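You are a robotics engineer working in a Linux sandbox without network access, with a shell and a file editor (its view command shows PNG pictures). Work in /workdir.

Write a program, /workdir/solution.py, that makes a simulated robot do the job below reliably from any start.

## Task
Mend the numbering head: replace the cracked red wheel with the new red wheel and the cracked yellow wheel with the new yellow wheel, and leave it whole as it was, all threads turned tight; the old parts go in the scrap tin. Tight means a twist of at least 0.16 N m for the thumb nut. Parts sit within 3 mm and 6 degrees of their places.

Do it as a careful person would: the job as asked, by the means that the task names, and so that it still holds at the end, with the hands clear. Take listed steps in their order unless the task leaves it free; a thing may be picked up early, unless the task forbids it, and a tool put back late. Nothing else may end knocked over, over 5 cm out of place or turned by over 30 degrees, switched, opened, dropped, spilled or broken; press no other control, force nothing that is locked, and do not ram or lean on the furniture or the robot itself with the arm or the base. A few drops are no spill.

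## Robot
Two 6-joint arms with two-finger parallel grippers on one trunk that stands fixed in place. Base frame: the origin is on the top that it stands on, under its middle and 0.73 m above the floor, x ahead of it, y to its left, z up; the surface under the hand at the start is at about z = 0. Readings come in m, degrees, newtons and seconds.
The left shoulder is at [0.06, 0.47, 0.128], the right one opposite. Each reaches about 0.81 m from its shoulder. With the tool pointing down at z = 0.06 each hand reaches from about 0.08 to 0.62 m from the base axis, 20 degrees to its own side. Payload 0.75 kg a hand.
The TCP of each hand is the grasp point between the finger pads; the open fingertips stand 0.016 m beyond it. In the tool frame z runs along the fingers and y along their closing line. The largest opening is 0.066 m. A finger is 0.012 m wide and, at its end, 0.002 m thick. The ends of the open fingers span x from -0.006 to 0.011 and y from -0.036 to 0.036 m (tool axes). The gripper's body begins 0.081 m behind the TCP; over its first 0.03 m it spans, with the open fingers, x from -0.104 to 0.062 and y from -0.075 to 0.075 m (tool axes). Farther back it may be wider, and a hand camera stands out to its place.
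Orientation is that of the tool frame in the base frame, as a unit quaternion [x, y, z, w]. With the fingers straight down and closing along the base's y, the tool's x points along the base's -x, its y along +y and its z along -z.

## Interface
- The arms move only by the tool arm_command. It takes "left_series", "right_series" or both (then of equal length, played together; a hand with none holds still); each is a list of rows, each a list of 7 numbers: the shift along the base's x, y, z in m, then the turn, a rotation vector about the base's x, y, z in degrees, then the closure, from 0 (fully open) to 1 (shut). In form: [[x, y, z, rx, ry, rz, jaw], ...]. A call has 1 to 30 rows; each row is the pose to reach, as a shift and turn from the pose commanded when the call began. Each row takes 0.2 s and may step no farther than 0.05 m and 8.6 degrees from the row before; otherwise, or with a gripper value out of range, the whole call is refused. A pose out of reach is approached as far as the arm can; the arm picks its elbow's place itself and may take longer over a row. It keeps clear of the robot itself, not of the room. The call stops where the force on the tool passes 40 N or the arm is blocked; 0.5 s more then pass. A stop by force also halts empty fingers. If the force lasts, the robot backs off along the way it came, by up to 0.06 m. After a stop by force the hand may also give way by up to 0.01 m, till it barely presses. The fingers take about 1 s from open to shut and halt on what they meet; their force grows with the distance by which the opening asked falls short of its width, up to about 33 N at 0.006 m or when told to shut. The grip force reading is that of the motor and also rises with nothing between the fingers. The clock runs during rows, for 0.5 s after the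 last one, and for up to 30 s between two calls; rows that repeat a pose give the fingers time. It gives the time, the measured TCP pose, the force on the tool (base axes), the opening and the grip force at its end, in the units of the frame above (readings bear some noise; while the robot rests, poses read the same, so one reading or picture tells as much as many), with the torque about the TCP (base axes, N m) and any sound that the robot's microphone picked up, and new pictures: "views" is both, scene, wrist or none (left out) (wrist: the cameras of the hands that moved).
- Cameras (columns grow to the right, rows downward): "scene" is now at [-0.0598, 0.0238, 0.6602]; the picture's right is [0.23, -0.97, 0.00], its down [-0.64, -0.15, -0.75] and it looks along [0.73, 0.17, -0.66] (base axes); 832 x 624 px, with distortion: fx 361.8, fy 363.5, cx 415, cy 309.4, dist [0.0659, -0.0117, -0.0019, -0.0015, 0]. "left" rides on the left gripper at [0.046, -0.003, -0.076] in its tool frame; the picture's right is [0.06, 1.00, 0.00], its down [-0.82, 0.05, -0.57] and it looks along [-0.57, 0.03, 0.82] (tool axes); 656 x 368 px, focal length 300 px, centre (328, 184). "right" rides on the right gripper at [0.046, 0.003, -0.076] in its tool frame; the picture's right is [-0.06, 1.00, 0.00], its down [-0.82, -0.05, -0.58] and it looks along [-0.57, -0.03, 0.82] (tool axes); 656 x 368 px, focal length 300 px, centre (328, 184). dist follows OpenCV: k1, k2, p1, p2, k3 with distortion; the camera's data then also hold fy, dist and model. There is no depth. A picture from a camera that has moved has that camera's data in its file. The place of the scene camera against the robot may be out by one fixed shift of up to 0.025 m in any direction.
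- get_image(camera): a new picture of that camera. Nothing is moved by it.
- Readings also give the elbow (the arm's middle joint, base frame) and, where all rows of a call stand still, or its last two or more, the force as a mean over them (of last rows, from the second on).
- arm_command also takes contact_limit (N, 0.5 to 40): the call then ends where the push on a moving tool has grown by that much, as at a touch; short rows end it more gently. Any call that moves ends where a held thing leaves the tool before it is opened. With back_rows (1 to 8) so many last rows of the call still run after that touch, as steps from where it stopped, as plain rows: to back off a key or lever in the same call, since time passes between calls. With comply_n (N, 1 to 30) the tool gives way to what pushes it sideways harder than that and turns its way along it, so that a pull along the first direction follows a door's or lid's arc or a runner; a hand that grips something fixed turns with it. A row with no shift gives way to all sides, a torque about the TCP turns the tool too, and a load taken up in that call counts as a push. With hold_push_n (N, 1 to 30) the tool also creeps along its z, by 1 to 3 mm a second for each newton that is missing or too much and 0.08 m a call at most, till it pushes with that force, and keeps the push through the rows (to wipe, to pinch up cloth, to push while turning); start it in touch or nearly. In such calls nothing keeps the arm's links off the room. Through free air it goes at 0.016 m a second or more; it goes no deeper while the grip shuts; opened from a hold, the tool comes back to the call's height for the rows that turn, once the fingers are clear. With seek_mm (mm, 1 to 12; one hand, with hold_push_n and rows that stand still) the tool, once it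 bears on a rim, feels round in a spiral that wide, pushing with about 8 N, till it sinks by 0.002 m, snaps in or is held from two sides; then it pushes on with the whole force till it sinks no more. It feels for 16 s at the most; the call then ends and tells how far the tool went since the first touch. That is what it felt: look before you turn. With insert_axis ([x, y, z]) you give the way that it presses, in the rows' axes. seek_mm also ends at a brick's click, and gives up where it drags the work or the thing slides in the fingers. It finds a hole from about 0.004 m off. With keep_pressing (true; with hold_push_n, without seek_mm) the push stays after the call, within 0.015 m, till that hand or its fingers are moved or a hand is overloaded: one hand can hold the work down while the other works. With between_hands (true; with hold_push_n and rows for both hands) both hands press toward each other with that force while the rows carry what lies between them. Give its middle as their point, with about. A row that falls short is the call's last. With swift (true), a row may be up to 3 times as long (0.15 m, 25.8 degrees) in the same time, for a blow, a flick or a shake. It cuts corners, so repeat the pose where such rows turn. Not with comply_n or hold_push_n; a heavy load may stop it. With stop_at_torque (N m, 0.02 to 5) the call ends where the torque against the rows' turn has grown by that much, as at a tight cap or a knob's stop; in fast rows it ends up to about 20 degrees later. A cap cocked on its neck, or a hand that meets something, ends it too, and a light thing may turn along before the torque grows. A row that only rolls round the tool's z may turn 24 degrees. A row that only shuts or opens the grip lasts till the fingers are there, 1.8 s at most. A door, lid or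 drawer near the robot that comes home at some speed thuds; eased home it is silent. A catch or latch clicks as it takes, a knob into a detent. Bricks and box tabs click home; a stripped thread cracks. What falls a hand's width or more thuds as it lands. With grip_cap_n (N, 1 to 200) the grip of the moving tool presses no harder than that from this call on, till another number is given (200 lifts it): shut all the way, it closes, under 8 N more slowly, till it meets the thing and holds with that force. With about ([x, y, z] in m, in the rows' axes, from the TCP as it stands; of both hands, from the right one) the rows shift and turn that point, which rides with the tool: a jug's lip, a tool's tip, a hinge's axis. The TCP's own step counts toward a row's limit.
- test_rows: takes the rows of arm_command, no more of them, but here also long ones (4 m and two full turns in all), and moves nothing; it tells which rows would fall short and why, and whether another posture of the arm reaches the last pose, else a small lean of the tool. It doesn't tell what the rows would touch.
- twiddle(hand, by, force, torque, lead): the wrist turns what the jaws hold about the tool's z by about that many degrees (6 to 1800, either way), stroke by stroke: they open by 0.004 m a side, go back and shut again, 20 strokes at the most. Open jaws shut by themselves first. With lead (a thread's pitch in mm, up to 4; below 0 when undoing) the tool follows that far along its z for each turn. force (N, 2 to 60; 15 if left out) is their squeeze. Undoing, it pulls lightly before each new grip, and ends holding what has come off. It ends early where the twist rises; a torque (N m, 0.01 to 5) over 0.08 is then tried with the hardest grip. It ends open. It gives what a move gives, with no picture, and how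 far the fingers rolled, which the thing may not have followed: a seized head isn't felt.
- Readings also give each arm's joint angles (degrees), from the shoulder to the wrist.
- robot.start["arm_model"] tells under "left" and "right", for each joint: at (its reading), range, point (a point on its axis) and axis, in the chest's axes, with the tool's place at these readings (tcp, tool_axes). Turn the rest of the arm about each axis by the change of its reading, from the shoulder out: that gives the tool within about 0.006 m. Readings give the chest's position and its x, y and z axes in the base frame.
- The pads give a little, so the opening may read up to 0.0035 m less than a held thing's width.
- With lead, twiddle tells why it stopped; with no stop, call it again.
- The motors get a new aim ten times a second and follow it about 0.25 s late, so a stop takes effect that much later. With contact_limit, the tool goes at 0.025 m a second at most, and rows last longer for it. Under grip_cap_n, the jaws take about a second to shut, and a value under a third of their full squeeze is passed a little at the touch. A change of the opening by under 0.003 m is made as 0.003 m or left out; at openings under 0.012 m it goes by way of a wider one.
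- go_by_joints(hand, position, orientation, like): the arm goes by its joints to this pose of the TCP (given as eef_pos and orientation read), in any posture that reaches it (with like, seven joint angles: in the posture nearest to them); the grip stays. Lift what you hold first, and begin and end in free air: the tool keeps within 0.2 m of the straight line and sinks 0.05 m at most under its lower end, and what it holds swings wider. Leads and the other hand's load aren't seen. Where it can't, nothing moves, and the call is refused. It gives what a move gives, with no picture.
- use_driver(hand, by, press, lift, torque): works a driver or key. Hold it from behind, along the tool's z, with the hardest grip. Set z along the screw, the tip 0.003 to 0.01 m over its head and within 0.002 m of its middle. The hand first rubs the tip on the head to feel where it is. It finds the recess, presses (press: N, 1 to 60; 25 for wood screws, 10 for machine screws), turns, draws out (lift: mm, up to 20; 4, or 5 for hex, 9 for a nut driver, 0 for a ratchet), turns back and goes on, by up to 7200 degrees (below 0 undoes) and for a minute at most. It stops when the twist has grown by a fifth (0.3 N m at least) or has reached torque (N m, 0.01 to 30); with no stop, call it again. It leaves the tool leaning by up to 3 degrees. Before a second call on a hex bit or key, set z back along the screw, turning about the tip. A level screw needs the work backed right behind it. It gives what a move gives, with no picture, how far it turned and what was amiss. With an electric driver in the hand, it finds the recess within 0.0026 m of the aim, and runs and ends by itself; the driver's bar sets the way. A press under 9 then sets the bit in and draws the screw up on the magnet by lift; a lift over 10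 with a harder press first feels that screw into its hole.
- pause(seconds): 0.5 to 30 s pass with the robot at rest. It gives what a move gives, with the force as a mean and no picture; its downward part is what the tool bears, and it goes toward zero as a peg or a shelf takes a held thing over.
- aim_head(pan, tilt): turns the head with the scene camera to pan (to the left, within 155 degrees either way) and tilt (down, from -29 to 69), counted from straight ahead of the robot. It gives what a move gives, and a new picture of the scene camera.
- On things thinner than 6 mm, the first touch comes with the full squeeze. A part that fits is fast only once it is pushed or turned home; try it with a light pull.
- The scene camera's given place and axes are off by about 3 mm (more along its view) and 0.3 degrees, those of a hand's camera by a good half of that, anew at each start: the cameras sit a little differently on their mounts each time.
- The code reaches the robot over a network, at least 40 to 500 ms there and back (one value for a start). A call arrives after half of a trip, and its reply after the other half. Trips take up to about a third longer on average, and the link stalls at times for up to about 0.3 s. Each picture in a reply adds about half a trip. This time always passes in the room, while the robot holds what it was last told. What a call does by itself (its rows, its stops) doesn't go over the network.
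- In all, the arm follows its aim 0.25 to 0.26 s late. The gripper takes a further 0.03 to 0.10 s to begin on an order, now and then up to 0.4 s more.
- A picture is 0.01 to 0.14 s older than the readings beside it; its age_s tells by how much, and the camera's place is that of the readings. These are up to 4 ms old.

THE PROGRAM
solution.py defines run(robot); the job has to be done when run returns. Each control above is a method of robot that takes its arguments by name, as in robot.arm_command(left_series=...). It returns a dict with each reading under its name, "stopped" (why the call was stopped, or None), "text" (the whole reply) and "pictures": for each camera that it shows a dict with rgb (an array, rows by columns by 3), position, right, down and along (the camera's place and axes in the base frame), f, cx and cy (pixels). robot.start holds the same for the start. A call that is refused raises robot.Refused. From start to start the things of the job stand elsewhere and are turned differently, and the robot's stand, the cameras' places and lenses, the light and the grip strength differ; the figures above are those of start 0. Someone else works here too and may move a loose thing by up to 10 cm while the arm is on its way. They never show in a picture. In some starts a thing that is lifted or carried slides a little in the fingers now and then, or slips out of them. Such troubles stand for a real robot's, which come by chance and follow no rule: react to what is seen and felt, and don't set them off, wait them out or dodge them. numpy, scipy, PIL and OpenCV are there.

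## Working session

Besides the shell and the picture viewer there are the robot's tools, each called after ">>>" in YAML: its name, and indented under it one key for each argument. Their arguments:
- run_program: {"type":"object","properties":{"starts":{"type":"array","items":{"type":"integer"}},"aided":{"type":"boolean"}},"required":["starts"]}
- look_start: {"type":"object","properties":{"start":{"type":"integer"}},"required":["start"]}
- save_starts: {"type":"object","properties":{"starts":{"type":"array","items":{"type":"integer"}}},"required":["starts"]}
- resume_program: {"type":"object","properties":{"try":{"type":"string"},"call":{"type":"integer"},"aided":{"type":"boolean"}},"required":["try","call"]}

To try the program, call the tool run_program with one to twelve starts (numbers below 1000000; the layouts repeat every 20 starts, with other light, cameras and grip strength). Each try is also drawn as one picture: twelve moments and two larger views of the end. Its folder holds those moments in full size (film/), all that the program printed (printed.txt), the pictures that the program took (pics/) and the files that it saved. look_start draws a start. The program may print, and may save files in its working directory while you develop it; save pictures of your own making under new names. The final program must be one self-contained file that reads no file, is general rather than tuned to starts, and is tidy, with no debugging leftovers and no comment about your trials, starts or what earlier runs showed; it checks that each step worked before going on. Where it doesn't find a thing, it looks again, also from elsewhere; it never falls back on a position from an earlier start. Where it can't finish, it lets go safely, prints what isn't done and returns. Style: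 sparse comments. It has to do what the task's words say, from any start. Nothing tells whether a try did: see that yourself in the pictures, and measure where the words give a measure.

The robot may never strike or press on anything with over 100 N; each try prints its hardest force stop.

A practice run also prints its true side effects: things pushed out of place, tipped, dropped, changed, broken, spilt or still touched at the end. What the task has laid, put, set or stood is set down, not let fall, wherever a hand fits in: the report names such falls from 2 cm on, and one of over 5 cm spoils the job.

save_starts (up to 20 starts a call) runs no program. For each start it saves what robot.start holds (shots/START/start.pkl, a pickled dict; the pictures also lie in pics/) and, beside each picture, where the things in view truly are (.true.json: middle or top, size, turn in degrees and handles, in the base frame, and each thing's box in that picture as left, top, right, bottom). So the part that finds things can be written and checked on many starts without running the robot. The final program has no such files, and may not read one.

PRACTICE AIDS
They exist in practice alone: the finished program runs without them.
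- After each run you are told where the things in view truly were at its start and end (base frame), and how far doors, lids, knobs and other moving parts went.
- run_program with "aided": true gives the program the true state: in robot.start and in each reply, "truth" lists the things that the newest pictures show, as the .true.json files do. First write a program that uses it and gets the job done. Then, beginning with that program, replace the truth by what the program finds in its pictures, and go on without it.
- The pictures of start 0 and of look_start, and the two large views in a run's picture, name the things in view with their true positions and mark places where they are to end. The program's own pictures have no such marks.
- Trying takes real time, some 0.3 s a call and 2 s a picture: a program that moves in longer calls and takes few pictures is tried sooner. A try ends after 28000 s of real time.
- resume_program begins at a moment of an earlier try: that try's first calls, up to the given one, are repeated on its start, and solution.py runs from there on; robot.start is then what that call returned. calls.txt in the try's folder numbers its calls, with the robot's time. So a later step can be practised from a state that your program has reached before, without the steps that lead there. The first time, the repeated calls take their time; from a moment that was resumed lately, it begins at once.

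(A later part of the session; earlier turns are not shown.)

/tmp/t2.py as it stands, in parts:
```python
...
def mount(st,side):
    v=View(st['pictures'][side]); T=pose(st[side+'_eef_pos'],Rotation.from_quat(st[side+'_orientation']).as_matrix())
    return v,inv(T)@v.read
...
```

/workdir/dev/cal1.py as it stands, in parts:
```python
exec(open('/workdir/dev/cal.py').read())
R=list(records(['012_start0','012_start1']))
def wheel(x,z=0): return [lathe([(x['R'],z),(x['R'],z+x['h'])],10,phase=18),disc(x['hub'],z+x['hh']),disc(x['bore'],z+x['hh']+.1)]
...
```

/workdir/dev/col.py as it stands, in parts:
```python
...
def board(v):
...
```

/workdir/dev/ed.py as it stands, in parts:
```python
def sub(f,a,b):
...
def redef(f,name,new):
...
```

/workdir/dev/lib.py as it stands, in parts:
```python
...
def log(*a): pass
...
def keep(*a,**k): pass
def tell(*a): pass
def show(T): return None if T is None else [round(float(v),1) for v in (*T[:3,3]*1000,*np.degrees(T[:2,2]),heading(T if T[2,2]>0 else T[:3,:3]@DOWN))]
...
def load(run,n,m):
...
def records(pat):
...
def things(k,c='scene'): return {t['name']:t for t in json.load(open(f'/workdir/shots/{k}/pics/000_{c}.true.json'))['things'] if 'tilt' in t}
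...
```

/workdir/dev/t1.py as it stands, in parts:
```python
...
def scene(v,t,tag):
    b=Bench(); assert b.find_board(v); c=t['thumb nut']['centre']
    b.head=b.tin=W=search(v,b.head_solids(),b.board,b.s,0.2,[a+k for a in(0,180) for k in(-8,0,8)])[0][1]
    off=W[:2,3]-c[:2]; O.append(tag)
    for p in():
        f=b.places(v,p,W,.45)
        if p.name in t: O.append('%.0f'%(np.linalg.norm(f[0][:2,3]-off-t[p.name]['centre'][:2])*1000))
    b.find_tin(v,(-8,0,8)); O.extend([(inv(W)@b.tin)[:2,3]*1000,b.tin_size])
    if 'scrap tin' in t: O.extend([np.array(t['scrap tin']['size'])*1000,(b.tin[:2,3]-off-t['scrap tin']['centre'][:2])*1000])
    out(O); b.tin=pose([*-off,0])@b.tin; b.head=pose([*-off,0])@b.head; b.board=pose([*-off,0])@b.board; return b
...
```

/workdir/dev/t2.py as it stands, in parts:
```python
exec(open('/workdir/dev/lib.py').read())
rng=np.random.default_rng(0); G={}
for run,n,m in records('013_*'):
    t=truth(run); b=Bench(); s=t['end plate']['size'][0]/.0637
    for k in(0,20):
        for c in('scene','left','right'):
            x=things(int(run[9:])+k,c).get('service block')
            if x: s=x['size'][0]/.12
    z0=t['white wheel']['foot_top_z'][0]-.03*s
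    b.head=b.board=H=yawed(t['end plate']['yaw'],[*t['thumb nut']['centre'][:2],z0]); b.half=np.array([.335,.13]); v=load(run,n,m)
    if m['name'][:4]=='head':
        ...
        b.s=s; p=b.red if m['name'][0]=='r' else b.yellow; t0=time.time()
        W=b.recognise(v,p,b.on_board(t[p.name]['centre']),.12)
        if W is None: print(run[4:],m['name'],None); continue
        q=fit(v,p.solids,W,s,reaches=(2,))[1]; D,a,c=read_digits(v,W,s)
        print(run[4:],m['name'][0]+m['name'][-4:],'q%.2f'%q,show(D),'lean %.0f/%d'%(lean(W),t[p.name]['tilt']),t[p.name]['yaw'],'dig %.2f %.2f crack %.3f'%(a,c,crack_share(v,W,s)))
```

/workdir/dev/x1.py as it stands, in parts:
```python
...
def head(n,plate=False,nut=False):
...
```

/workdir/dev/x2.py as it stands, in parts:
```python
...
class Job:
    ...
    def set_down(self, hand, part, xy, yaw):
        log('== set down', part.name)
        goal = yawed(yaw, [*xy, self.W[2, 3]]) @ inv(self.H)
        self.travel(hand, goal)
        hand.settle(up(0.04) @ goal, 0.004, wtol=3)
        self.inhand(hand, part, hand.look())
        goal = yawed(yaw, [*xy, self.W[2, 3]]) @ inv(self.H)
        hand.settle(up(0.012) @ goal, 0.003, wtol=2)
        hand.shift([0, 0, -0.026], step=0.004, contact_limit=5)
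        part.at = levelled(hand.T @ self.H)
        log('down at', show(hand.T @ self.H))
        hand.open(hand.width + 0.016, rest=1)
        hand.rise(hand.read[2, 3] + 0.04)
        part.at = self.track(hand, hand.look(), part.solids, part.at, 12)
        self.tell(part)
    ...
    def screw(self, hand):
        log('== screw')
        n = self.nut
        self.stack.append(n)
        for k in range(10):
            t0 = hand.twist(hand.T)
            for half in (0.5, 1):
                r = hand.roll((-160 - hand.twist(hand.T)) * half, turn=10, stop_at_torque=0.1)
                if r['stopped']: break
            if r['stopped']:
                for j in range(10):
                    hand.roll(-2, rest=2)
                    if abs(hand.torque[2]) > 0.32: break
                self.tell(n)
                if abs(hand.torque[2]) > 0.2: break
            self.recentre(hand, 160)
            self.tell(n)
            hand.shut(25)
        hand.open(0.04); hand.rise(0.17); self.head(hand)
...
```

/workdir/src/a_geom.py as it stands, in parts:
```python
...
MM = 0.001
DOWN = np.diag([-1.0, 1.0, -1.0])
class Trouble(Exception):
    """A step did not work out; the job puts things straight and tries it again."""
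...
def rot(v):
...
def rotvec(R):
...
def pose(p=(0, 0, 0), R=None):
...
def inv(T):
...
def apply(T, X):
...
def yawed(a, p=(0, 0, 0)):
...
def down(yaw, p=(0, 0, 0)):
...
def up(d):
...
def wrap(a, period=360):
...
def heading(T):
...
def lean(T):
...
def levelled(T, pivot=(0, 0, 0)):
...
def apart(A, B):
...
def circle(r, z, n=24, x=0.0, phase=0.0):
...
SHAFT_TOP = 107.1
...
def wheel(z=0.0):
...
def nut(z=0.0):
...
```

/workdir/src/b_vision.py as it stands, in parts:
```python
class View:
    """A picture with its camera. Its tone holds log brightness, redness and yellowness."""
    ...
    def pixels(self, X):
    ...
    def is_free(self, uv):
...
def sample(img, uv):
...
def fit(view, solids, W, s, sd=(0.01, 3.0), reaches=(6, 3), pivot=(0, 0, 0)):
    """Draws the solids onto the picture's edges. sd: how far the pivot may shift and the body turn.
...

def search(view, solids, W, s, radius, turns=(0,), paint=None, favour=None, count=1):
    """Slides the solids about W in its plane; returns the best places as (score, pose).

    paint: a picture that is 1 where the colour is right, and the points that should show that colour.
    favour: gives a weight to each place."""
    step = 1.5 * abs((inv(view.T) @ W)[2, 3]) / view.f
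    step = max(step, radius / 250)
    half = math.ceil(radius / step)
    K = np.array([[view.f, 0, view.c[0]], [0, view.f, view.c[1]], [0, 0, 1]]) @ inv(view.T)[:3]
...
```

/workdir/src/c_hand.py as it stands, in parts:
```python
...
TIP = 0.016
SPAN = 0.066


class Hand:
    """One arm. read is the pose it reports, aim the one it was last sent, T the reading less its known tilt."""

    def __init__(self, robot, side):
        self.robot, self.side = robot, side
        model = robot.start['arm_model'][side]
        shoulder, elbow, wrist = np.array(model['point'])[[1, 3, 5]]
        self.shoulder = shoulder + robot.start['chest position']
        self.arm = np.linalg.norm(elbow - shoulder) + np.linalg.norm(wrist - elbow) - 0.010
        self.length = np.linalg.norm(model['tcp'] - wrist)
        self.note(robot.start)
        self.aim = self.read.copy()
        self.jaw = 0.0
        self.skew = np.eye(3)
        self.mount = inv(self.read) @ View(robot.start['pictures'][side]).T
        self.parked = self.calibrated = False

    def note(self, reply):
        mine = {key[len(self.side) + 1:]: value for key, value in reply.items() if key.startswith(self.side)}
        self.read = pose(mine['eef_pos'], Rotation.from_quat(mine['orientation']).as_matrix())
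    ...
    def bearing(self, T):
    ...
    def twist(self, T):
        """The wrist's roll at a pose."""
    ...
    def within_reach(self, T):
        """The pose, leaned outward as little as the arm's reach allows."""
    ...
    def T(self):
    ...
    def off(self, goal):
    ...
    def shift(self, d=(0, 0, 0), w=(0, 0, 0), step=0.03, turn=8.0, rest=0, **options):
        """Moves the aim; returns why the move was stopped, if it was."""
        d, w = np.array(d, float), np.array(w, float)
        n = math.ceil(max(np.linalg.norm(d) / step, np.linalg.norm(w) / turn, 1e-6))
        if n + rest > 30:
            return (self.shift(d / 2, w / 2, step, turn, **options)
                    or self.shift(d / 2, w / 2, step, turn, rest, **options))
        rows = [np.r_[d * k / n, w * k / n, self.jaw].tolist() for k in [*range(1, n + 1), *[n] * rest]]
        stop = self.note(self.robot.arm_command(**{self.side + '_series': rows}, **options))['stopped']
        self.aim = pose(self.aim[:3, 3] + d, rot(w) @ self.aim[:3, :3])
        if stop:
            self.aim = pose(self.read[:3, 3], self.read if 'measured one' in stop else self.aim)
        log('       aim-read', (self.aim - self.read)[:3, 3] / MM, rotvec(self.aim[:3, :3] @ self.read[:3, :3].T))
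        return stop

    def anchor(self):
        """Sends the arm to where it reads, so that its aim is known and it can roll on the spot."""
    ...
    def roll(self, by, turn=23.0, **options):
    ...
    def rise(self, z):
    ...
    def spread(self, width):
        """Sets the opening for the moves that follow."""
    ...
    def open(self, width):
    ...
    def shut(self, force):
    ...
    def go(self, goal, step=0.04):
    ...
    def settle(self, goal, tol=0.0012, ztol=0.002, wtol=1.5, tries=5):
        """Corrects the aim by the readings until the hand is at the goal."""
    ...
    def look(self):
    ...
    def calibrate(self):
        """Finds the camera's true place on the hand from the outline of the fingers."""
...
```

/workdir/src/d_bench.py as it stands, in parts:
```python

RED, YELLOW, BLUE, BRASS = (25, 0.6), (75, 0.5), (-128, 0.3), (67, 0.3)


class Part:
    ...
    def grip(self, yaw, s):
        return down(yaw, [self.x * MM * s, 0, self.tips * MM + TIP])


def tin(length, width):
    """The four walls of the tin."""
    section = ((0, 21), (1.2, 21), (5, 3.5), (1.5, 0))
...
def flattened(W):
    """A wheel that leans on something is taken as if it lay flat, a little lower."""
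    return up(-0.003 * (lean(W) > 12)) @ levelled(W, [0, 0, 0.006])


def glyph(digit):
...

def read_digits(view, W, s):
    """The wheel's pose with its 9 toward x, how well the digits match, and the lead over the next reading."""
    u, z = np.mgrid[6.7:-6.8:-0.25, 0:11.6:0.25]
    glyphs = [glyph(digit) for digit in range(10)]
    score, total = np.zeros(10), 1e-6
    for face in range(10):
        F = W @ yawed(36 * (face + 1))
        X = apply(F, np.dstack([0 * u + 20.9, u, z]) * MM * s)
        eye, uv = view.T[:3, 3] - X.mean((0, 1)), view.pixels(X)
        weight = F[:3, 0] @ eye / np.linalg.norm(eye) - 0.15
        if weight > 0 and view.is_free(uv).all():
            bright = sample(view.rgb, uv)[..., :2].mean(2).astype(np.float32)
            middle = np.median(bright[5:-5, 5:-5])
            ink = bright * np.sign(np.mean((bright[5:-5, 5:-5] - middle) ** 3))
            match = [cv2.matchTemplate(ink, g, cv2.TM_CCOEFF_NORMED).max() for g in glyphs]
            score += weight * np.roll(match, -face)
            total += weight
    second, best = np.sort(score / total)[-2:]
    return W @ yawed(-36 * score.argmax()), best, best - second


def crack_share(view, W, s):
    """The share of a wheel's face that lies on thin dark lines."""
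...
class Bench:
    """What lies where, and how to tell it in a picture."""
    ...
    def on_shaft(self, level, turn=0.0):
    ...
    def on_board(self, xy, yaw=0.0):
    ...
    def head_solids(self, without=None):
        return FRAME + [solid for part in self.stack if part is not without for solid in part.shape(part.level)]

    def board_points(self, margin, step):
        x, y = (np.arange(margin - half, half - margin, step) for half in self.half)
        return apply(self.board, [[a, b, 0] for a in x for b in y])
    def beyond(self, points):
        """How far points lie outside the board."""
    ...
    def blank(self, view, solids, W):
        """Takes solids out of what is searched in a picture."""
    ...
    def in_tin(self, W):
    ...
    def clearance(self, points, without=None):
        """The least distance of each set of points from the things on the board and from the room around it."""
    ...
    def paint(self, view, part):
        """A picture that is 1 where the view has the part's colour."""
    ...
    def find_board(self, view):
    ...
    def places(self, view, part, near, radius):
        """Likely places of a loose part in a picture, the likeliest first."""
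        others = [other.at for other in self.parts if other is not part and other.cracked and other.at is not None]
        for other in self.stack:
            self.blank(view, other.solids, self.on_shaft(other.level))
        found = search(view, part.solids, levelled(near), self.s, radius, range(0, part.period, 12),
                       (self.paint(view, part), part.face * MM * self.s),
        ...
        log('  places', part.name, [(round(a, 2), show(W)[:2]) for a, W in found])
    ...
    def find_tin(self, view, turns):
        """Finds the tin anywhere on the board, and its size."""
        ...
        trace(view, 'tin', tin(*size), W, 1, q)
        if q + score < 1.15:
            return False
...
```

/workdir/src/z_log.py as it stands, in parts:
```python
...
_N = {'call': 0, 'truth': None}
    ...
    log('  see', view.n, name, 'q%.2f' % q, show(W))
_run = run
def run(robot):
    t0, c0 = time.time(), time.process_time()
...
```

```bash
cd /workdir; python3 - <<'E'
exec(open('dev/ed.py').read())
redef('d','read_digits','''
def read_digits(view, W, s):
    """The wheel's pose with its 9 toward x, how well the digits match, and the lead over the next reading."""
    u, z = np.mgrid[7.2:-7.3:-0.25, 0:11.6:0.25]
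    glyphs = [[ink * glyph(digit) for digit in range(10)] for ink in (1, -1)]
    score, total = np.zeros((2, 10)), 1e-6
    for face in range(10):
        F = W @ yawed(36 * (face + 1))
        X = apply(F, np.dstack([0 * u + 20.9, u, z]) * MM * s)
        eye, uv = view.T[:3, 3] - X.mean((0, 1)), view.pixels(X)
        weight = F[:3, 0] @ eye / np.linalg.norm(eye) - 0.15
        if weight > 0 and view.is_free(uv).all():
            patch = sample(view.rgb, uv)[..., :2].mean(2).astype(np.float32)
            match = [[cv2.matchTemplate(patch, g, cv2.TM_CCOEFF_NORMED).max() for g in row] for row in glyphs]
            score += weight * np.roll(match, -face, 1)
            total += weight
    score = score.max(0) / total
    second, best = np.sort(score)[-2:]
    return W @ yawed(-36 * score.argmax()), best, best - second
''')
sub('d',"if q + score < 1.15:","if q + score < 1.08:")
sub('d',"other is not part and other.cracked and other.at","other is not part and other.at")
sub('d',"[self.x * MM * s, 0, self.tips * MM + TIP])\n","""[self.x * MM * s, 0, self.tips * MM + TIP])

    def opening(self, s):
        return self.width * MM * s + (0.013 if self.shape is nut else 0.018)
""")
redef('d','recognise','''
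    def coloured(self, view, part, W):
        return sample(self.paint(view, part), view.pixels(apply(W, part.face * MM * self.s))).mean() > 0.5

    def refine(self, view, part, starts, tilt=2.0):
        """The best fit of a loose part from several first guesses."""
        pivot = [0, 0, 0.01]
        W, _ = max((fit(view, part.solids, start, self.s, (0.015, (tilt, tilt, 10)), (8, 4, 2), pivot)
                    for start in starts), key=quality)
        return fit(view, part.solids, W, self.s, (0.01, (tilt / 2, tilt / 2, 10)), (3, 2, 2), pivot)

    def recognise(self, view, part, near, radius):
        """The pose of a loose part in a hand's picture, or None."""
        for guess in self.places(view, part, near, radius):
            W, q = self.refine(view, part, [guess @ yawed(a) for a in (-12, -6, 0, 6, 12, 18)])
            if part.shape is wheel:
                tipped = [guess @ up(0.006) @ pose(R=rot(rot([0, 0, a]) @ [28, 0, 0])) @ yawed(b, [0, 0, -0.006])
                          for a in range(0, 360, 45) for b in (0, 12, 24)]
                leaning, better = self.refine(view, part, tipped, tilt=10)
                if better > q + 0.02 and lean(leaning) > LEANS:
                    W, q = leaning, better
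            trace(view, part.name, part.solids, W, self.s, q, near=near)
            if q > 0.58 and self.coloured(view, part, W) and -0.03 < W[2, 3] - self.head[2, 3] < 0.05:
                return W
        return None

    def see_on_shaft(self, view, part, levels, turns=(0,)):
        """Measures how high and how turned a part sits on the shaft; False if it is not there."""
        W, q = max((fit(view, part.solids, self.on_shaft(level, part.turn + turn), self.s,
                        ((0.0007, 0.0007, 0.004), (0.5, 0.5, 8)), (8, 4, 2))
                    for level in levels for turn in turns), key=quality)
        trace(view, part.name, part.solids, W, self.s, q)
        if q < 0.5 or apart(W, self.head) > 0.004 or not self.coloured(view, part, W):
            return False
        part.level = (W[2, 3] - self.head[2, 3]) / MM / self.s
        part.turn = wrap(heading(W) - heading(self.head), part.period)
        log('  on shaft', part.name, part.level, part.turn, apart(W, self.head) / MM)
        return True
''')
sub('d',"(lean(W) > 12)","(lean(W) > LEANS)")
sub('d',"(67, 0.3)\n","(67, 0.3)\nLEANS = 10\n")
sub('d',"for solid in part.shape(part.level)]","for solid in part.shape(part.level)]\n\n    def place(self, part):\n        return self.on_shaft(part.level, part.turn) if part in self.stack else flattened(part.at)")
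sub('b',"def search(","def quality(result):\n    return result[1]\n\n\ndef search(")
sub('c',"        self.parked = self.calibrated = False\n","        self.parked = self.calibrated = False\n        self.part = self.hold = self.taken = None\n        self.full = 0.0\n")
sub('c',"        return stop\n","""        if self.part and (self.width < self.full - 0.008 or 'left the tool' in (stop or '')):
            raise Trouble(f'the {self.part.name} slipped from the fingers')
        if stop and ('passed its limit' in stop or 'blocked' in stop):
            raise Trouble(f'the {self.side} hand ran into something')
        return stop
""")
sub('c',"SPAN = 0.066\n","""SPAN = 0.066


def gripper(opening):
    \"\"\"Points on the outside of the fingers, the body and the camera, in the tool's frame.\"\"\"
    fingers = [[i * x, j * (opening / MM / 2 + y), z] for i in (-1, 0, 1) for j in (-1, 1)
               for x, y, z in ((8, 2, 16), (11, 7, 5), (15, 13, -9), (22, 25, -40), (28, 36, -65))]
    body = [[x, y, -81] for x in np.linspace(-104, 40, 10) for y in np.linspace(-75, 75, 11) if x > -45 or abs(y) < 50]
    rest = [[62, y, -62] for y in (-12, 0, 12)] + [[x, y, -111] for x in (-40, 0, 40) for y in (-105, 105)]
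    return np.array(fingers + body + rest) * MM
""")
sub('c','less its known tilt."""','less its known tilt.\n\n    hold is the pose of the held part in the tool\'s frame, taken that pose when it was gripped."""')
E
cat > src/e_job.py <<'E'


CRUISE = 0.165
THREAD_TOP = 102.5


class Job(Bench):
    def __init__(self, robot):
        super().__init__()
        self.robot = robot
        self.hands = [Hand(robot, side) for side in ('left', 'right')]
        self.worker = self.doubt = None
        self.offset = np.zeros(3)
        self.gauged = False

    # Moving about

    def cruise(self):
        return CRUISE + (0.01 if self.head is None else self.head[2, 3])

    def park(self, hand):
        if not hand.parked:
            hand.rise(self.cruise())
            hand.go(down(np.clip(hand.twist(hand.T), -120, 120), [0.28, hand.shoulder[1], 0.27]))
            hand.parked = True

    def travel(self, hand, goal):
        """Takes a hand to above the goal, clear of the head, with the other hand out of its way."""
        for other in self.hands:
            if other is not hand:
                self.park(other)
        if not hand.calibrated:
            hand.anchor()
            hand.calibrate()
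        hand.parked = False
        goal = pose([*goal[:2, 3], max(self.cruise(), goal[2, 3])], goal)
        if apart(goal, hand.T) > 0.01 or abs(hand.twist(goal) - hand.twist(hand.T)) > 10:
            hand.rise(self.cruise())
            hand.go(goal)

    def glance(self, hand, goal):
        """A picture of what lies under the goal, taken from the side so that the held part does not hide it."""
        self.travel(hand, min((goal @ pose([0, y, 0]) for y in (-0.09, 0.09)),
                              key=lambda T: abs(hand.lack(T) + 0.15) + (abs(hand.twist(T)) > 165)))
        return self.see_held(hand)

    def easiest(self, hand, tools, opening, without=None):
        """Of some poses for the tool, the number of the one with room that needs least roll, and its room."""
        rooms = self.clearance(np.array([apply(hand.within_reach(T), gripper(opening)) for T in tools]), without)
        twists = np.array([hand.twist(T) for T in tools])
        rooms[np.abs(twists) > 160] = -1
        best = int(np.argmax(rooms.clip(max=0.02) - 1e-5 * np.abs(twists - hand.twist(hand.T))))
        return best, rooms[best]

    def reacher(self, hand, W, slack=0.005):
        """The hand itself if it reaches a place, else the one that comes nearest."""
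        tool = down(0, W[:3, 3] + [0, 0, 0.02])
        return hand if hand.lack(tool) < slack else min(self.hands, key=lambda other: other.lack(tool))

    # Looking

    def scene(self):
        view = View(self.robot.get_image(camera='scene')['pictures']['scene'])
        view.T = pose(self.offset) @ view.T
        return view

    def overviews(self):
        """Scene pictures from several aims of the head, with both arms out of the way."""
        for pan, tilt in ((0, 55), (20, 48), (-20, 60)):
            for hand in self.hands:
                self.park(hand)
            view = View(self.robot.aim_head(pan=pan, tilt=tilt)['pictures']['scene'])
            view.T = pose(self.offset) @ view.T
            keep(view, name='scene')
            yield view

    def spot_head(self, view):
        level = self.board if self.head is None else self.on_board(self.board[:2, 3], heading(self.board))
        score, W = search(view, self.head_solids(), level, self.s, 0.25, range(0, 360, 9),
                          favour=lambda points: self.beyond(points) < 0)[0]
        trace(view, 'head', self.head_solids(), W, self.s, score)
        if score > 0.33:
            self.head = W
        return score > 0.33

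    def see_head(self, rough=False):
        hand, top = self.worker, [0, 0, 0.1 * self.s]
        view, solids = hand.look(), self.head_solids(None if rough else self.nut)
        if rough:
            tilts = [pose(R=rot([x, y, 0])) for x, y in ((0, 0), (3, 0), (-3, 0), (0, 3), (0, -3))]
            starts = [search(view, solids, self.head @ tilt, self.s, 0.06, range(-12, 13, 4))[0][1] for tilt in tilts]
            W, q = max((fit(view, solids, start, self.s, (0.02, 6), (12, 8, 4, 2), top) for start in starts), key=quality)
        else:
            starts = self.head, search(view, solids, self.head, self.s, 0.008, (-2, 0, 2))[0][1]
            W, q = max((fit(view, solids, start, self.s, (0.005, 1.5), (8, 4, 2), top) for start in starts), key=quality)
        trace(view, 'head', solids, W, self.s, q)
        if q < 0.5:
            raise Trouble('the head is not where it was')
        seen = inv(view.T) @ W
        hand.level(W[:3, 2], 1.0 if rough else 0.7)
        view.T = hand.T @ hand.mount
        self.head = levelled(view.T @ seen, top)
        log('    head', show(self.head), 'skew', rotvec(hand.skew))
        return view

    def find_head(self):
        """Brings the empty hand over the head and measures it; failing that, looks for it from afar first."""
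        views = self.overviews()
        while True:
            above = down(0, self.head[:3, 3] + [0, 0, 0.13])
            if self.worker is None or self.worker.lack(above) > 0:
                self.worker = min(self.hands, key=lambda hand: hand.lack(above))
            hand = self.worker
            hand.spread(SPAN)
            hand.rise(self.cruise())
            self.travel(hand, down(hand.bearing(above) + 20, above[:3, 3]))
            try:
                return self.see_head(rough=True)
            except Trouble:
                if not any(self.spot_head(view) for view in views):
                    raise

    def survey(self):
        if not any(self.find_board(view) and self.spot_head(view) for view in self.overviews()):
            raise Trouble('the head is not in sight')
        coarse = self.head
        self.gauge()
        self.offset = self.offset + self.head[:3, 3] - coarse[:3, 3]
        self.board = pose(self.head[:3, 3] - coarse[:3, 3]) @ self.board
        for view in self.overviews():
            for part in (self.red, self.yellow):
                part.at = next(iter(self.places(view, part, self.on_board(self.board[:2, 3]), 0.5)), part.at)
            if self.find_tin(view, range(0, 180, 10)) and self.red.at is not None and self.yellow.at is not None:
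                return
        raise Trouble('the tin or a new wheel is not in sight')

    def gauge(self):
        """Measures the head's scale from two pictures half a turn of the wrist apart."""
        def ray(view):
            return view.T[:3, 3], self.on_shaft(100)[:3, 3] - view.T[:3, 3]

        self.find_head()
        hand = self.worker
        hand.settle(down(hand.bearing(self.head) + 20, self.on_shaft(160)[:3, 3]), 0.004, 0.008, 2, tries=2)
        a, u = ray(self.see_head())
        hand.roll(-180)
        b, v = ray(self.see_head(rough=True))
        factor = (b - a) @ (u - v) / ((u - v) @ (u - v))
        log('GAUGE', self.s * factor, (a + factor * u - b - factor * v) / MM)
        if not 0.85 < self.s * factor < 1.1:
            raise Trouble('the size of the head could not be measured')
        self.s *= factor
        self.head[:3, 3] = b + factor * v - [0, 0, 0.1 * self.s]

    def guesses(self, part):
        """Where to look for a loose part: where it was, where the scene camera sees its like, all over the board."""
        if part.at is not None:
            yield part.at
        yield from self.places(next(self.overviews()), part, self.on_board(self.board[:2, 3]), 0.5)
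        last = self.head if part.at is None else part.at
        yield from sorted((self.on_board(p) for p in self.board_points(0.05, 0.14)), key=lambda W: apart(W, last))

    def locate(self, hand, part):
        """Searches until a hand's camera has a loose part; returns that hand."""
        for guess in self.guesses(part):
            for _ in range(2):
                finder = self.reacher(hand, guess)
                finder.spread(SPAN)
                finder.rise(self.cruise())
                yaw = finder.bearing(guess) + np.clip(finder.twist(finder.T), -150, 150)
                self.travel(finder, down(yaw, guess[:3, 3]) @ pose([0.025, 0, 0]))
                W = self.recognise(finder.look(), part, self.on_board(guess[:2, 3]), 0.12)
                if W is None:
                    break
                if apart(W, guess) < 0.03:
                    self.note_place(part, W)
                    return finder
                guess = W
        raise Trouble(f'the {part.name} is nowhere to be seen')

    def note_place(self, part, W):
        """Keeps count of a wheel's digits as long as it has not been moved."""
        if part.shape is wheel and part.at is not None:
            turn = wrap(heading(W) - heading(part.at))
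            W = W @ yawed(wrap(turn, 36) - turn)
            part.oriented &= apart(W, part.at) < 0.02 and abs(wrap(turn, 36)) < 11
        part.at = W

    def sight(self, hand, part):
        """Measures a part once more from close by."""
        if part in self.stack:
            if not self.see_on_shaft(self.see_head(), part, [part.level]):
                raise Trouble(f'the {part.name} is not on the shaft')
            return
        view = hand.look()
        start = part.at if lean(part.at) > LEANS else levelled(part.at)
        starts = start, search(view, part.solids, start, self.s, 0.012)[0][1]
        W, q = self.refine(view, part, starts, tilt=6 if lean(part.at) > LEANS else 2)
        trace(view, part.name, part.solids, W, self.s, q)
        if q < 0.5 or not self.coloured(view, part, W):
            raise Trouble(f'the {part.name} is not where it was')
        if part.shape is wheel:
            log('  crack', crack_share(view, W, self.s))
        self.note_place(part, W)

    def orient(self, hand, part):
        """Reads the digits on a wheel's rim from a slant."""
        tools = [down(a, part.at[:3, 3] + [0, 0, 0.075]) @ pose([0.09, 0, 0]) for a in range(0, 360, 30)]
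        tools = [T for T in tools if self.beyond(T[:3, 3]) < 0.01] or tools
        for _ in range(min(3, len(tools))):
            tool = tools.pop(self.easiest(hand, tools, SPAN + 0.02)[0])
            self.travel(hand, tool)
            hand.go(tool)
            view = hand.look()
            start = search(view, part.solids, levelled(part.at), self.s, 0.02)[0][1]
            W, q = fit(view, part.solids, start, self.s, (0.01, (2, 2, 1)), (6, 3, 2))
            W, match, lead = read_digits(view, W, self.s)
            trace(view, part.name, part.solids, W, self.s, q)
            log('  digits', match, lead)
            if q < 0.5:
                raise Trouble(f'the {part.name} is not where it was')
            if match > 0.55 and lead > 0.08:
                part.at = part.at @ yawed(36 * round(wrap(heading(W) - heading(part.at)) / 36))
                part.oriented = True
                return
        raise Trouble(f'the digits of the {part.name} cannot be read')

    def see_held(self, hand):
        """Measures how the part sits in the fingers; returns the picture with the part blanked out."""
        view, part = hand.look(), hand.part
        pivot = [0, 0, 0.01]
        slid = [pose([x, 0, z]) @ hand.taken for x, z in ((0, 0), (0.004, 0), (-0.004, 0), (0, 0.004))]
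        W, q = max((fit(view, part.solids, hand.T @ H, self.s, (0.004, (0.2, 0.2, 3)), (10, 5, 3), pivot) for H in slid),
                   key=quality)
        swung = [hand.T @ pose([0, 0, 0.01], rot([0, a, 0])) @ up(-0.01) @ inv(hand.T) @ W for a in (-14, 0, 14)]
        loose, better = max((fit(view, part.solids, start, self.s, (0.005, 10), (12, 6, 3), pivot) for start in swung),
                            key=quality)
        log('  held', show(pose(R=DOWN) @ inv(hand.T) @ W), 'loose q%.2f' % better, show(pose(R=DOWN) @ inv(hand.T) @ loose))
        if better > q + 0.04 and lean(inv(W) @ loose) > 3:
            W, q = loose, better
        trace(view, 'held ' + part.name, part.solids, W, self.s, q)
        if q > 0.45:
            hand.hold = inv(hand.T) @ W
        self.blank(view, part.solids, W)
        return view

    # Taking and putting down

    def grasp(self, hand, part, yaw):
        """Comes down on a part, looking on the way, and shuts the fingers on it."""
        log('== grasp', part.name, hand.side, yaw)
        grip = part.grip(yaw, self.s)
        hand.spread(part.opening(self.s))
        self.travel(hand, self.place(part) @ grip)
        if part in self.stack:
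            self.sight(hand, part)
        for height, tol in ((0.05, 0.008), (0.018, 0.003)):
            if hand.T[2, 3] > (self.place(part) @ grip)[2, 3] + 1.5 * height:
                hand.settle(up(height) @ self.place(part) @ grip, tol, 0.3 * height, 3, tries=3)
                self.sight(hand, part)
        hand.settle(up(0.001) @ self.place(part) @ grip, ztol=0.0015)
        self.clasp(hand, part, grip)

    def clasp(self, hand, part, grip):
        hand.shut(20 if part is self.nut else 25)
        if abs(hand.width - part.width * MM * self.s) > 0.0035:
            raise Trouble(f'the fingers missed the {part.name}')
        seen = inv(hand.T) @ (part.at if part.at is not None and lean(part.at) > LEANS else self.place(part))
        swing = rotvec(seen @ grip)[1]
        hand.hold = hand.taken = pose(seen[:3, 3] * [1, 0, 1], rot([0, swing, 0]) @ grip[:3, :3].T)
        hand.part, hand.full, part.at = part, hand.width, None
        log('  taken', show(pose(R=DOWN) @ hand.hold))

    def release(self, hand, opening):
        hand.part = None
        hand.open(opening)

    def fitting(self, part):
        """The grips with which the fingers pass the guide pin and the wrist has room."""
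        yaws = (162, -162, 18, -18) if part.shape is wheel else part.grips
        return [yaw for yaw in yaws if abs(self.worker.twist(self.head @ part.grip(yaw, self.s))) < 150]

    def grasp_on_shaft(self, part):
        hand = self.worker
        self.doubt = part
        self.grasp(hand, part, min(self.fitting(part), key=lambda yaw: abs(
            hand.twist(self.head @ part.grip(yaw, self.s)) - hand.twist(hand.T))))

    def height(self):
        """The level of the worker's part, in design mm."""
        return ((self.worker.T @ self.worker.hold)[2, 3] - self.head[2, 3]) / MM / self.s

    def draw(self):
        """Draws the held part up off the shaft, too gently to lift the block."""
        hand = self.worker
        line = hand.read[:2, 3].copy()
        for _ in range(8):
            left = (SHAFT_TOP + 8 - self.height()) * MM
            if left < 0:
                self.stack = [part for part in self.stack if part is not hand.part]
                return
            hand.shift([*(line - hand.read[:2, 3]) / 2, min(left + 0.012, 0.035)], step=0.004, contact_limit=7)
        raise Trouble(f'the {hand.part.name} sticks on the shaft')

    def take_off(self, part):
        if part is self.nut:
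            self.unscrew()
        else:
            self.grasp_on_shaft(part)
        self.draw()

    def get(self, hand, part):
        """Brings a loose part into the hand, by way of a free spot where it cannot be gripped as needed."""
        for _ in range(3):
            finder = self.locate(hand, part)
            if part.cracked and self.in_tin(part.at):
                return
            leans = lean(part.at) > LEANS
            if finder is hand and not leans and (part.cracked or hand.lack(self.place(part) @ part.grip(0, self.s)) < 0.005):
                if not part.oriented and not part.cracked:
                    self.orient(hand, part)
                yaw, room = self.best_grip(hand, part, part.grips if part.cracked else self.fitting(part))
                if room > 0.006:
                    return self.grasp(hand, part, yaw)
            across = sorted(part.grips, key=lambda yaw: abs((self.place(part) @ part.grip(yaw, self.s))[:3, 1] @ part.at[:3, 2]))
            yaw, room = self.best_grip(finder, part, across[:2] if leans else across)
            if room < -0.004:
                raise Trouble(f'there is no room to grip the {part.name}')
            self.grasp(finder, part, yaw)
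            self.put_aside(finder, hand)
        raise Trouble(f'the {part.name} cannot be gripped as needed')

    def best_grip(self, hand, part, yaws):
        best, room = self.easiest(hand, [self.place(part) @ part.grip(yaw, self.s) for yaw in yaws],
                                  part.opening(self.s), part)
        log('  grip', yaws[best], 'room', room)
        return yaws[best], room

    def put_aside(self, hand, taker):
        """Lays the held part on bare baize, within reach of the hand that will take it next."""
        part = hand.part
        log('== put aside', part.name)
        spots = self.board_points(0.045, 0.0125)
        spots[:, 2] = self.head[2, 3]
        space = np.vstack([circle(0.015, 0.005, 4), circle(0.045, 0.005, 16), circle(0.07, 0.1, 24)])
        lack = np.array([max(h.lack(down(0, p + [0, 0, 0.03])) for h in (hand, taker)) for p in spots])
        score = (self.clearance(spots[:, None] + space).clip(max=0.03) - 2 * (lack + 0.005).clip(0)
                 - (-0.33 - lack).clip(0) - 0.03 * np.linalg.norm(spots - self.head[:3, 3], axis=1))
        for _ in range(4):
            spot = spots[score.argmax()]
            tools = [down(a, spot + [0, 0, 0.02]) for a in range(0, 360, 15)]
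            tool = tools[self.easiest(hand, tools, part.opening(self.s))[0]]
            if self.bare(self.glance(hand, tool), spot):
                break
            score -= np.linalg.norm(spots - spot, axis=1) < 0.06
        self.travel(hand, tool)
        self.lower(hand, tool, spot[2], hand.width + 0.016)
        part.at = None if lean(part.at) > 45 else levelled(part.at)
        tell(part.name)

    def bare(self, view, spot):
        points = spot + np.vstack([circle(r, 0.005, round(r * 3000)) for r in np.arange(0.003, 0.045, 0.002)])
        uv = view.pixels(points[self.beyond(points) < -0.03])
        edges = np.linalg.norm(sample(view.grain, uv), axis=1) * view.is_free(uv) > 0.55
        keep(view, name='bare', uv=uv[view.is_free(uv)][::5], q=edges.mean())
        log('  bare', view.n, edges.mean(), view.is_free(uv).mean())
        return edges.mean() < 0.03

    def lower(self, hand, tool, floor, opening):
        """Lowers the held part at the tool's place until it touches the floor, and lets go."""
        part = hand.part
        corners = np.vstack([solid.points for solid in part.solids]) * self.s
        tool = hand.within_reach(tool)
        tool = up(floor - apply(tool @ hand.hold, corners)[:, 2].min()) @ tool
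        if hand.T[2, 3] > tool[2, 3] + 0.06:
            hand.settle(up(0.04) @ tool, 0.005, 0.02, 4, tries=2)
        hand.settle(up(0.012) @ tool, 0.003, 0.005, 2, tries=3)
        for _ in range(3):
            if hand.shift([0, 0, -0.03], step=0.004, contact_limit=5) and hand.T[2, 3] < tool[2, 3] + 0.008:
                break
        else:
            raise Trouble(f'something is in the way of the {part.name}')
        log('  down', (hand.T[2, 3] - tool[2, 3]) / MM, show(hand.T @ hand.hold))
        part.at = hand.T @ hand.hold
        self.release(hand, opening)
        self.doubt = None
        hand.rise(hand.T[2, 3] + 0.04)

    # The steps of the job

    def strip(self, part):
        if part in self.stack:
            self.take_off(part)
            taker = self.reacher(self.worker, self.berth(part), 0.02) if part.cracked else self.worker
            if part.cracked and taker is self.worker:
                self.scrap(part)
            else:
                self.put_aside(self.worker, taker)

    def berth(self, part):
        """The end of the tin that is free for a cracked wheel."""
        ends = [self.tin @ pose([side * (self.tin_size[0] * MM / 2 - 0.037), 0, 0]) for side in (-1, 1)]
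        inside = [other.at for other in self.parts if other is not part and other.at is not None and self.in_tin(other.at)]
        return max(ends, key=lambda end: apart(end, inside[0] if inside else self.head))

    def scrap(self, part):
        if part in self.scrapped:
            return
        hand = self.worker if self.worker.part is part else self.reacher(self.worker, self.berth(part), 0.02)
        if hand.part is not part:
            self.get(hand, part)
        if hand.part is part:
            log('== scrap', part.name)
            self.lay_in_tin(hand)
            W = self.recognise(hand.look(), part, part.at, 0.03)
            if W is None or not self.in_tin(W):
                raise Trouble(f'the {part.name} does not lie in the tin')
            part.at = W
            tell(part.name, 'scrap tin')
        self.scrapped.append(part)

    def lay_in_tin(self, hand):
        part = hand.part
        for _ in range(3):
            tools = [self.berth(part) @ down(a, [0, 0, 0.025]) for a in (0, 180)]
            yaw = 180 * self.easiest(hand, tools, hand.width + 0.008)[0]
            view = self.glance(hand, self.tin @ down(yaw) @ pose([0.035, 0, 0]))
            solids = tin(*self.tin_size)
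            score, W = search(view, solids, self.tin, 1, 0.025, range(-6, 7, 2))[0]
            W, q = fit(view, solids, W, 1, ((0.01, 0.01, 0.004), (1.5, 1.5, 3)))
            trace(view, 'tin', solids, W, 1, q)
            log('  tin score', score)
            if q + score > 1.0:
                break
            self.find_tin(self.scene(), range(0, 180, 10))
        else:
            raise Trouble('the tin is not where it was')
        self.tin = self.on_board(W[:2, 3], heading(W))
        self.travel(hand, self.berth(part) @ down(yaw))
        hand.settle(self.berth(part) @ down(yaw, [0, 0, 0.07]), 0.004, 0.01, 3, tries=3)
        view = self.see_held(hand)
        W, q = max((fit(view, solids, self.tin @ pose([0, y, z]), 1, ((0.001, 0.004, 0.004), (1, 1, 2)), (8, 4))
                    for y in np.arange(-0.009, 0.01, 0.003) for z in (-0.005, 0, 0.005)), key=quality)
        trace(view, 'tin', solids, W, 1, q)
        if q < 0.4:
            raise Trouble('the tin is not where it was')
        self.tin = self.on_board(W[:2, 3], heading(W))
        hand.settle(self.berth(part) @ down(yaw, [0, 0, 0.052]), 0.002, 0.005, 2, tries=3)
        self.lower(hand, self.berth(part) @ down(yaw, [0, 0, 0.025]), self.tin[2, 3] + 0.004, hand.width + 0.008)

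    def mount(self, part):
        hand = self.worker
        if part in self.stack:
            self.grasp_on_shaft(part)
        else:
            self.get(hand, part)
            self.bring_over_shaft()
        self.slide_down(part.seat)
        self.release(hand, part.opening(self.s))
        hand.rise(hand.T[2, 3] + 0.035)
        seen = self.see_on_shaft(self.see_head(), part, [part.seat], (-10, 0, 10))
        tell(part.name, 'service block')
        if not seen or part.level > part.seat + 2.5 or abs(part.turn) > 3.5:
            raise Trouble(f'the {part.name} does not sit right')
        part.level, self.doubt = part.seat, None

    def bring_over_shaft(self):
        hand, part = self.worker, self.worker.part
        log('== bring', part.name)
        self.doubt = part
        view, solids = self.glance(hand, self.on_shaft(SHAFT_TOP) @ inv(hand.hold)), self.head_solids()
        start = search(view, solids, self.head, self.s, 0.012, (-3, 0, 3))[0][1]
        W, q = fit(view, solids, start, self.s, (0.004, (1, 1, 2)), (6, 3))
        trace(view, 'head', solids, W, self.s, q)
        if q < 0.5:
            raise Trouble('the head is not where it was')
        self.travel(hand, self.on_shaft(SHAFT_TOP) @ inv(hand.hold))
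        hand.settle(self.on_shaft(SHAFT_TOP + 15) @ inv(hand.hold), 0.002, 0.005, 1, tries=3)
        self.see_held(hand)
        if lean(hand.hold) > 12 or np.linalg.norm((hand.hold - hand.taken)[:3, 3]) > 0.006:
            raise Trouble(f'the {part.name} has slid in the fingers')
        hand.settle(self.on_shaft(SHAFT_TOP + 4) @ inv(hand.hold), 0.0008, 0.0025, 1, tries=4)

    def slide_down(self, seat):
        """Lowers the held part along the shaft, feeling for the way where it catches."""
        hand, part = self.worker, self.worker.part
        searches = 0
        for _ in range(24):
            d, w = hand.off(self.on_shaft(seat) @ inv(hand.hold))
            step = 0.005 if self.height() > 92 else 0.014
            hand.shift([*0.6 * d[:2], -np.clip(0.002 - d[2], 0.002, step)], w / 2, step=0.006)
            log('  rel', show(inv(self.head) @ hand.T @ hand.hold), 'level', self.height(), 'seat', seat)
            if self.height() < seat + 2.2 and hand.force[2] > 4.5 or self.height() < seat - 4:
                if part not in self.stack:
                    self.stack.append(part)
                part.level, part.turn = seat, 0.0
                return
            if hand.force[2] > 6:
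                searches += 1
                if searches > 3:
                    break
                hand.shift(rest=3, hold_push_n=6, seek_mm=4 if self.height() > SHAFT_TOP - 3 else 2)
        self.draw()
        raise Trouble(f'the {part.name} does not go down the shaft')

    def nut_yaw(self, twist):
        return self.worker.bearing(self.head) + twist - heading(self.head)

    def regrip(self, twist):
        """Lets go of the nut, winds the wrist back and takes it again."""
        hand = self.worker
        self.release(hand, self.nut.opening(self.s))
        hand.roll(twist - hand.twist(hand.T))
        self.sight(hand, self.nut)
        grip = self.nut.grip(self.nut_yaw(twist), self.s)
        hand.settle(up(0.001) @ self.place(self.nut) @ grip, 0.0015, 0.0025, 3, tries=3)
        self.clasp(hand, self.nut, grip)

    def unscrew(self):
        hand = self.worker
        self.doubt = self.nut
        self.grasp(hand, self.nut, self.nut_yaw(-160))
        for stroke in range(14):
            hand.roll(160 - hand.twist(hand.T))
            if self.nut.level > THREAD_TOP - 1.8 or stroke > 5:
                z = hand.T[2, 3]
                hand.shift([0, 0, 0.036], step=0.00125, contact_limit=4)
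                if hand.T[2, 3] > z + 0.005 and hand.force[2] > -6:
                    return
            self.regrip(-160)
        raise Trouble('the thumb nut does not come off')

    def screw_on(self):
        hand = self.worker
        if self.nut in self.stack:
            self.doubt = self.nut
            self.grasp(hand, self.nut, self.nut_yaw(160))
        else:
            self.get(hand, self.nut)
            turn = yawed(heading(inv(hand.hold)[:3, :3] @ DOWN) - self.nut_yaw(145))
            hand.hold, hand.taken = hand.hold @ turn, hand.taken @ turn
            self.bring_over_shaft()
            self.slide_down(THREAD_TOP)
        log('== screw')
        for _ in range(14):
            stop = hand.roll(-160 - hand.twist(hand.T), turn=23 if self.nut.level > self.nut.seat + 3 else 11,
                             stop_at_torque=0.12)
            if stop:
                for _ in range(8):
                    hand.roll(-2, rest=2)
                    if hand.torque[2] > 0.3:
                        break
                if hand.torque[2] > 0.22:
                    break
            self.regrip(160)
            tell(self.nut.name)
            if self.nut.level > THREAD_TOP - 1.5:
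                hand.shift([0, 0, -0.02], step=0.002, contact_limit=4)
        self.release(hand, self.nut.opening(self.s))
        hand.rise(hand.T[2, 3] + 0.03)
        self.sight(hand, self.nut)
        self.doubt = None

    def recover(self):
        """Leaves both hands empty and clear, and finds out what became of the part that was being handled."""
        for hand in self.hands:
            part = hand.part
            if part is not None and part not in self.stack:
                hand.part = None
                hand.shift(rest=1)
                if hand.width > hand.full - 0.008:
                    hand.part = part
                    self.put_aside(hand, hand)
                    self.doubt = part
                    continue
                part.at = self.on_board(hand.T[:2, 3])
                part.oriented = part.shape is not wheel
            if not hand.parked:
                self.release(hand, max(hand.width, hand.full + 0.012))
                hand.rise(self.cruise())
        if self.doubt is not None:
            self.inspect(self.doubt)
            self.doubt = None

    def inspect(self, part):
        """Measures the head anew and looks whether the part is on its shaft."""
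        rest = [other for other in self.stack if other is not part]
        self.stack, part.level = rest + [part], part.seat
        try:
            if self.see_on_shaft(self.find_head(), part, np.arange(part.seat, SHAFT_TOP + 1, 4), (-12, 0, 12)):
                part.at = None
                return
        except Trouble:
            pass
        self.stack = rest
        self.find_head()

    def attempt(self, step, *args):
        for tries in range(5):
            try:
                if tries:
                    self.recover()
                return step(*args)
            except (Trouble, self.robot.Refused) as trouble:
                reason = trouble
                log('TROUBLE', trouble)
                budget()
        raise Trouble(reason)

    def run(self):
        self.scrapped = []
        steps = [('find the things', self.survey)]
        steps += [(f'take off the {part.name}', self.strip, part) for part in self.stack[:0:-1]]
        steps += [(f'scrap the {part.name}', self.scrap, part) for part in (self.old_red, self.old_yellow)]
        steps += [(f'put on the {part.name}', self.mount, part) for part in (self.red, self.blue, self.yellow, self.plate)]
        steps += [('tighten the thumb nut', self.screw_on)]
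        try:
            while steps:
                log('=====', steps[0][0])
                self.attempt(*steps[0][1:])
                steps.pop(0)
        except Trouble as trouble:
            print(f'Stopped, as {trouble}. Not done: ' + ', '.join(step[0] for step in steps) + '.')
        self.doubt = None
        try:
            self.attempt(self.withdraw)
        except Trouble as trouble:
            print(f'The hands are not clear, as {trouble}.')

    def withdraw(self):
        self.recover()
        for hand in self.hands:
            self.park(hand)


def run(robot):
    Job(robot).run()
E
python3 - <<'E'
exec(open('/workdir/dev/ed.py').read())
sub('e',"        self.scrapped = []\n","")
sub('e',"        self.gauged = False\n","        self.scrapped = []\n")
sub('z',"_run = run\n","def budget():\n    _N['bad'] = _N.get('bad', 0) + 1\n    if _N['bad'] > BUDGET: raise RuntimeError('budget')\nBUDGET = 2\n_run = run\n")
E
cat > dev/t3.py <<'E'
exec(open('/workdir/dev/lib.py').read())
O=[]
def trace(v,name,solids,W,s,q,**k): O.append(round(q,2))
for run in('012_start0','012_start1'):
    names={}; cur=None
    for l in open(f'/workdir/runs/{run}/log.txt'):
        if l.startswith('=='): cur=l[3:].strip()
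        if l.split()[:1]==['track']: names[int(l.split()[1])]=cur
    t=things(int(run[-1])); b=Bench(); b.head=b.board=yawed(t['end plate']['yaw'],[*t['thumb nut']['centre'][:2],.008]); b.half=np.array([.335,.13]); b.stack=b.stack[:1]
    for _,n,m in records(run):
        if len(m['solids'])==3 and n in names and names[n].split()[0] in('set','pick'):
            v=load(run,n,m); W0=v.T@m['fit']; b.s=m['s']; name=names[n].replace('set down ','').replace('pick ','')
            p=[p for p in b.parts if p.name==name][0]; O.clear(); t0=time.time()
            W=b.recognise(v,p,b.on_board(W0[:2,3]+.01),.06)
            o=[n,name,list(O),W is not None and '%.0f z%.0f l%.0f y%.0f'%(apart(W,W0)*1000,W[2,3]*1000,lean(W),wrap(heading(W)-heading(W0),p.period)),'crack %.3f'%crack_share(v,W,b.s) if p.shape is wheel and W is not None else '','%.1fs'%(time.time()-t0)]
            for p2 in(b.red,b.yellow,b.nut,b.plate):
                if p2.colour!=p.colour:
                    O.clear(); W=b.recognise(load(run,n,m),p2,b.on_board(W0[:2,3]),.04)
                    if W is not None: o+=['FALSE',p2.name,O[-1],show(W)]
            print(*o)
E
python3 dev/t3.py; python3 dev/t2.py | grep side | sed 's/, / /g'
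```

```text
80 thumb nut [0.75] 4 z12 l1 y0  0.1s
116 end plate [0.83] 0 z11 l1 y-0  0.9s
153 cracked yellow wheel [0.81] 0 z13 l1 y-0 crack 0.051 0.3s
189 blue wheel [0.8] 0 z11 l0 y0 crack 0.000 0.3s
223 cracked red wheel [0.8] 0 z13 l1 y0 crack 0.052 0.3s
231 red wheel [0.8] 0 z13 l1 y-0 crack 0.000 0.3s
234 red wheel [0.77] 0 z12 l2 y-0 crack 0.000 0.3s
239 red wheel [0.79] 0 z12 l2 y0 crack 0.000 0.4s
292 blue wheel [0.82] 0 z14 l0 y0 crack 0.000 0.3s
295 blue wheel [0.76] 0 z12 l1 y0 crack 0.000 0.4s
298 blue wheel [0.74] 0 z12 l2 y-0 crack 0.000 0.4s
77 thumb nut [0.76] 5 z5 l2 y0  0.1s
109 end plate [0.79] 0 z6 l1 y-0  0.9s
140 cracked yellow wheel [0.76] 0 z8 l1 y-1 crack 0.047 0.3s
175 blue wheel [0.8] 0 z7 l1 y-0 crack 0.000 0.3s
210 cracked red wheel [0.8] 0 z6 l2 y0 crack 0.045 0.3s
218 red wheel [0.78] 0 z9 l1 y-0 crack 0.000 0.3s
221 red wheel [0.74] 0 z8 l1 y0 crack 0.000 0.3s
225 red wheel [0.72] 0 z8 l3 y0 crack 0.000 0.4s
269 blue wheel [0.8] 0 z9 l1 y-0 crack 0.000 0.3s
272 blue wheel [0.72] 0 z7 l1 y0 crack 0.000 0.3s
275 blue wheel [0.69] 0 z8 l2 y0 crack 0.000 0.4s
322 yellow wheel [0.8] 0 z9 l1 y-0 crack 0.000 0.3s
325 yellow wheel [0.77] 0 z5 l2 y0 crack 0.000 0.3s
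328 yellow wheel [0.71] 0 z6 l1 y-1 crack 0.000 0.4s
370 end plate [0.78] 0 z7 l2 y-0  0.8s
373 end plate [0.79] 0 z7 l1 y-0  1.1s
378 end plate [0.79] 0 z6 l1 y-0  1.4s
start12 rside q0.77 [365.2 248.3 14.5 -1.5 0.7 -94.0] lean 2/0 -92.0 dig 0.86 0.25 crack 0.000
start12 yside q0.77 [373.7 457.1 11.8 0.2 23.7 -16.0] lean 24/26 -14.0 dig 0.89 0.31 crack 0.000
start13 rside q0.74 [394.9 317.3 12.4 -0.5 -1.6 -149.5] lean 2/0 -150.0 dig 0.85 0.23 crack 0.000
start13 yside q0.80 [357.2 490.1 13.7 -1.8 22.6 139.6] lean 23/26 141.0 dig 0.80 0.19 crack 0.000
start15 rside q0.75 [377.0 274.6 5.3 -0.9 -1.5 22.6] lean 2/0 26.0 dig 0.77 0.18 crack 0.000
start15 yside q0.83 [445.0 429.6 8.4 -0.2 -2.5 -170.3] lean 3/0 -167.0 dig 0.87 0.30 crack 0.000
start2 rside q0.73 [292.2 219.9 4.5 1.1 0.4 -121.2] lean 1/0 -121.0 dig 0.78 0.17 crack 0.000
start2 yside q0.67 [295.8 397.9 1.6 -3.6 31.4 -165.7] lean 34/35 -169.0 dig 0.88 0.30 crack 0.001
start3 rside q0.74 [343.1 92.7 6.4 0.0 1.4 -139.9] lean 1/0 -132.0 dig 0.68 0.17 crack 0.000
start3 yside q0.74 [410.6 283.2 4.0 1.0 0.0 14.2] lean 1/0 18.0 dig 0.86 0.28 crack 0.000
start6 rside q0.76 [357.9 324.1 7.1 1.8 2.6 53.5] lean 3/0 49.0 dig 0.82 0.19 crack 0.000
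start6 yside q0.83 [350.4 433.0 1.4 0.3 3.0 67.5] lean 3/0 65.0 dig 0.82 0.26 crack 0.000
```

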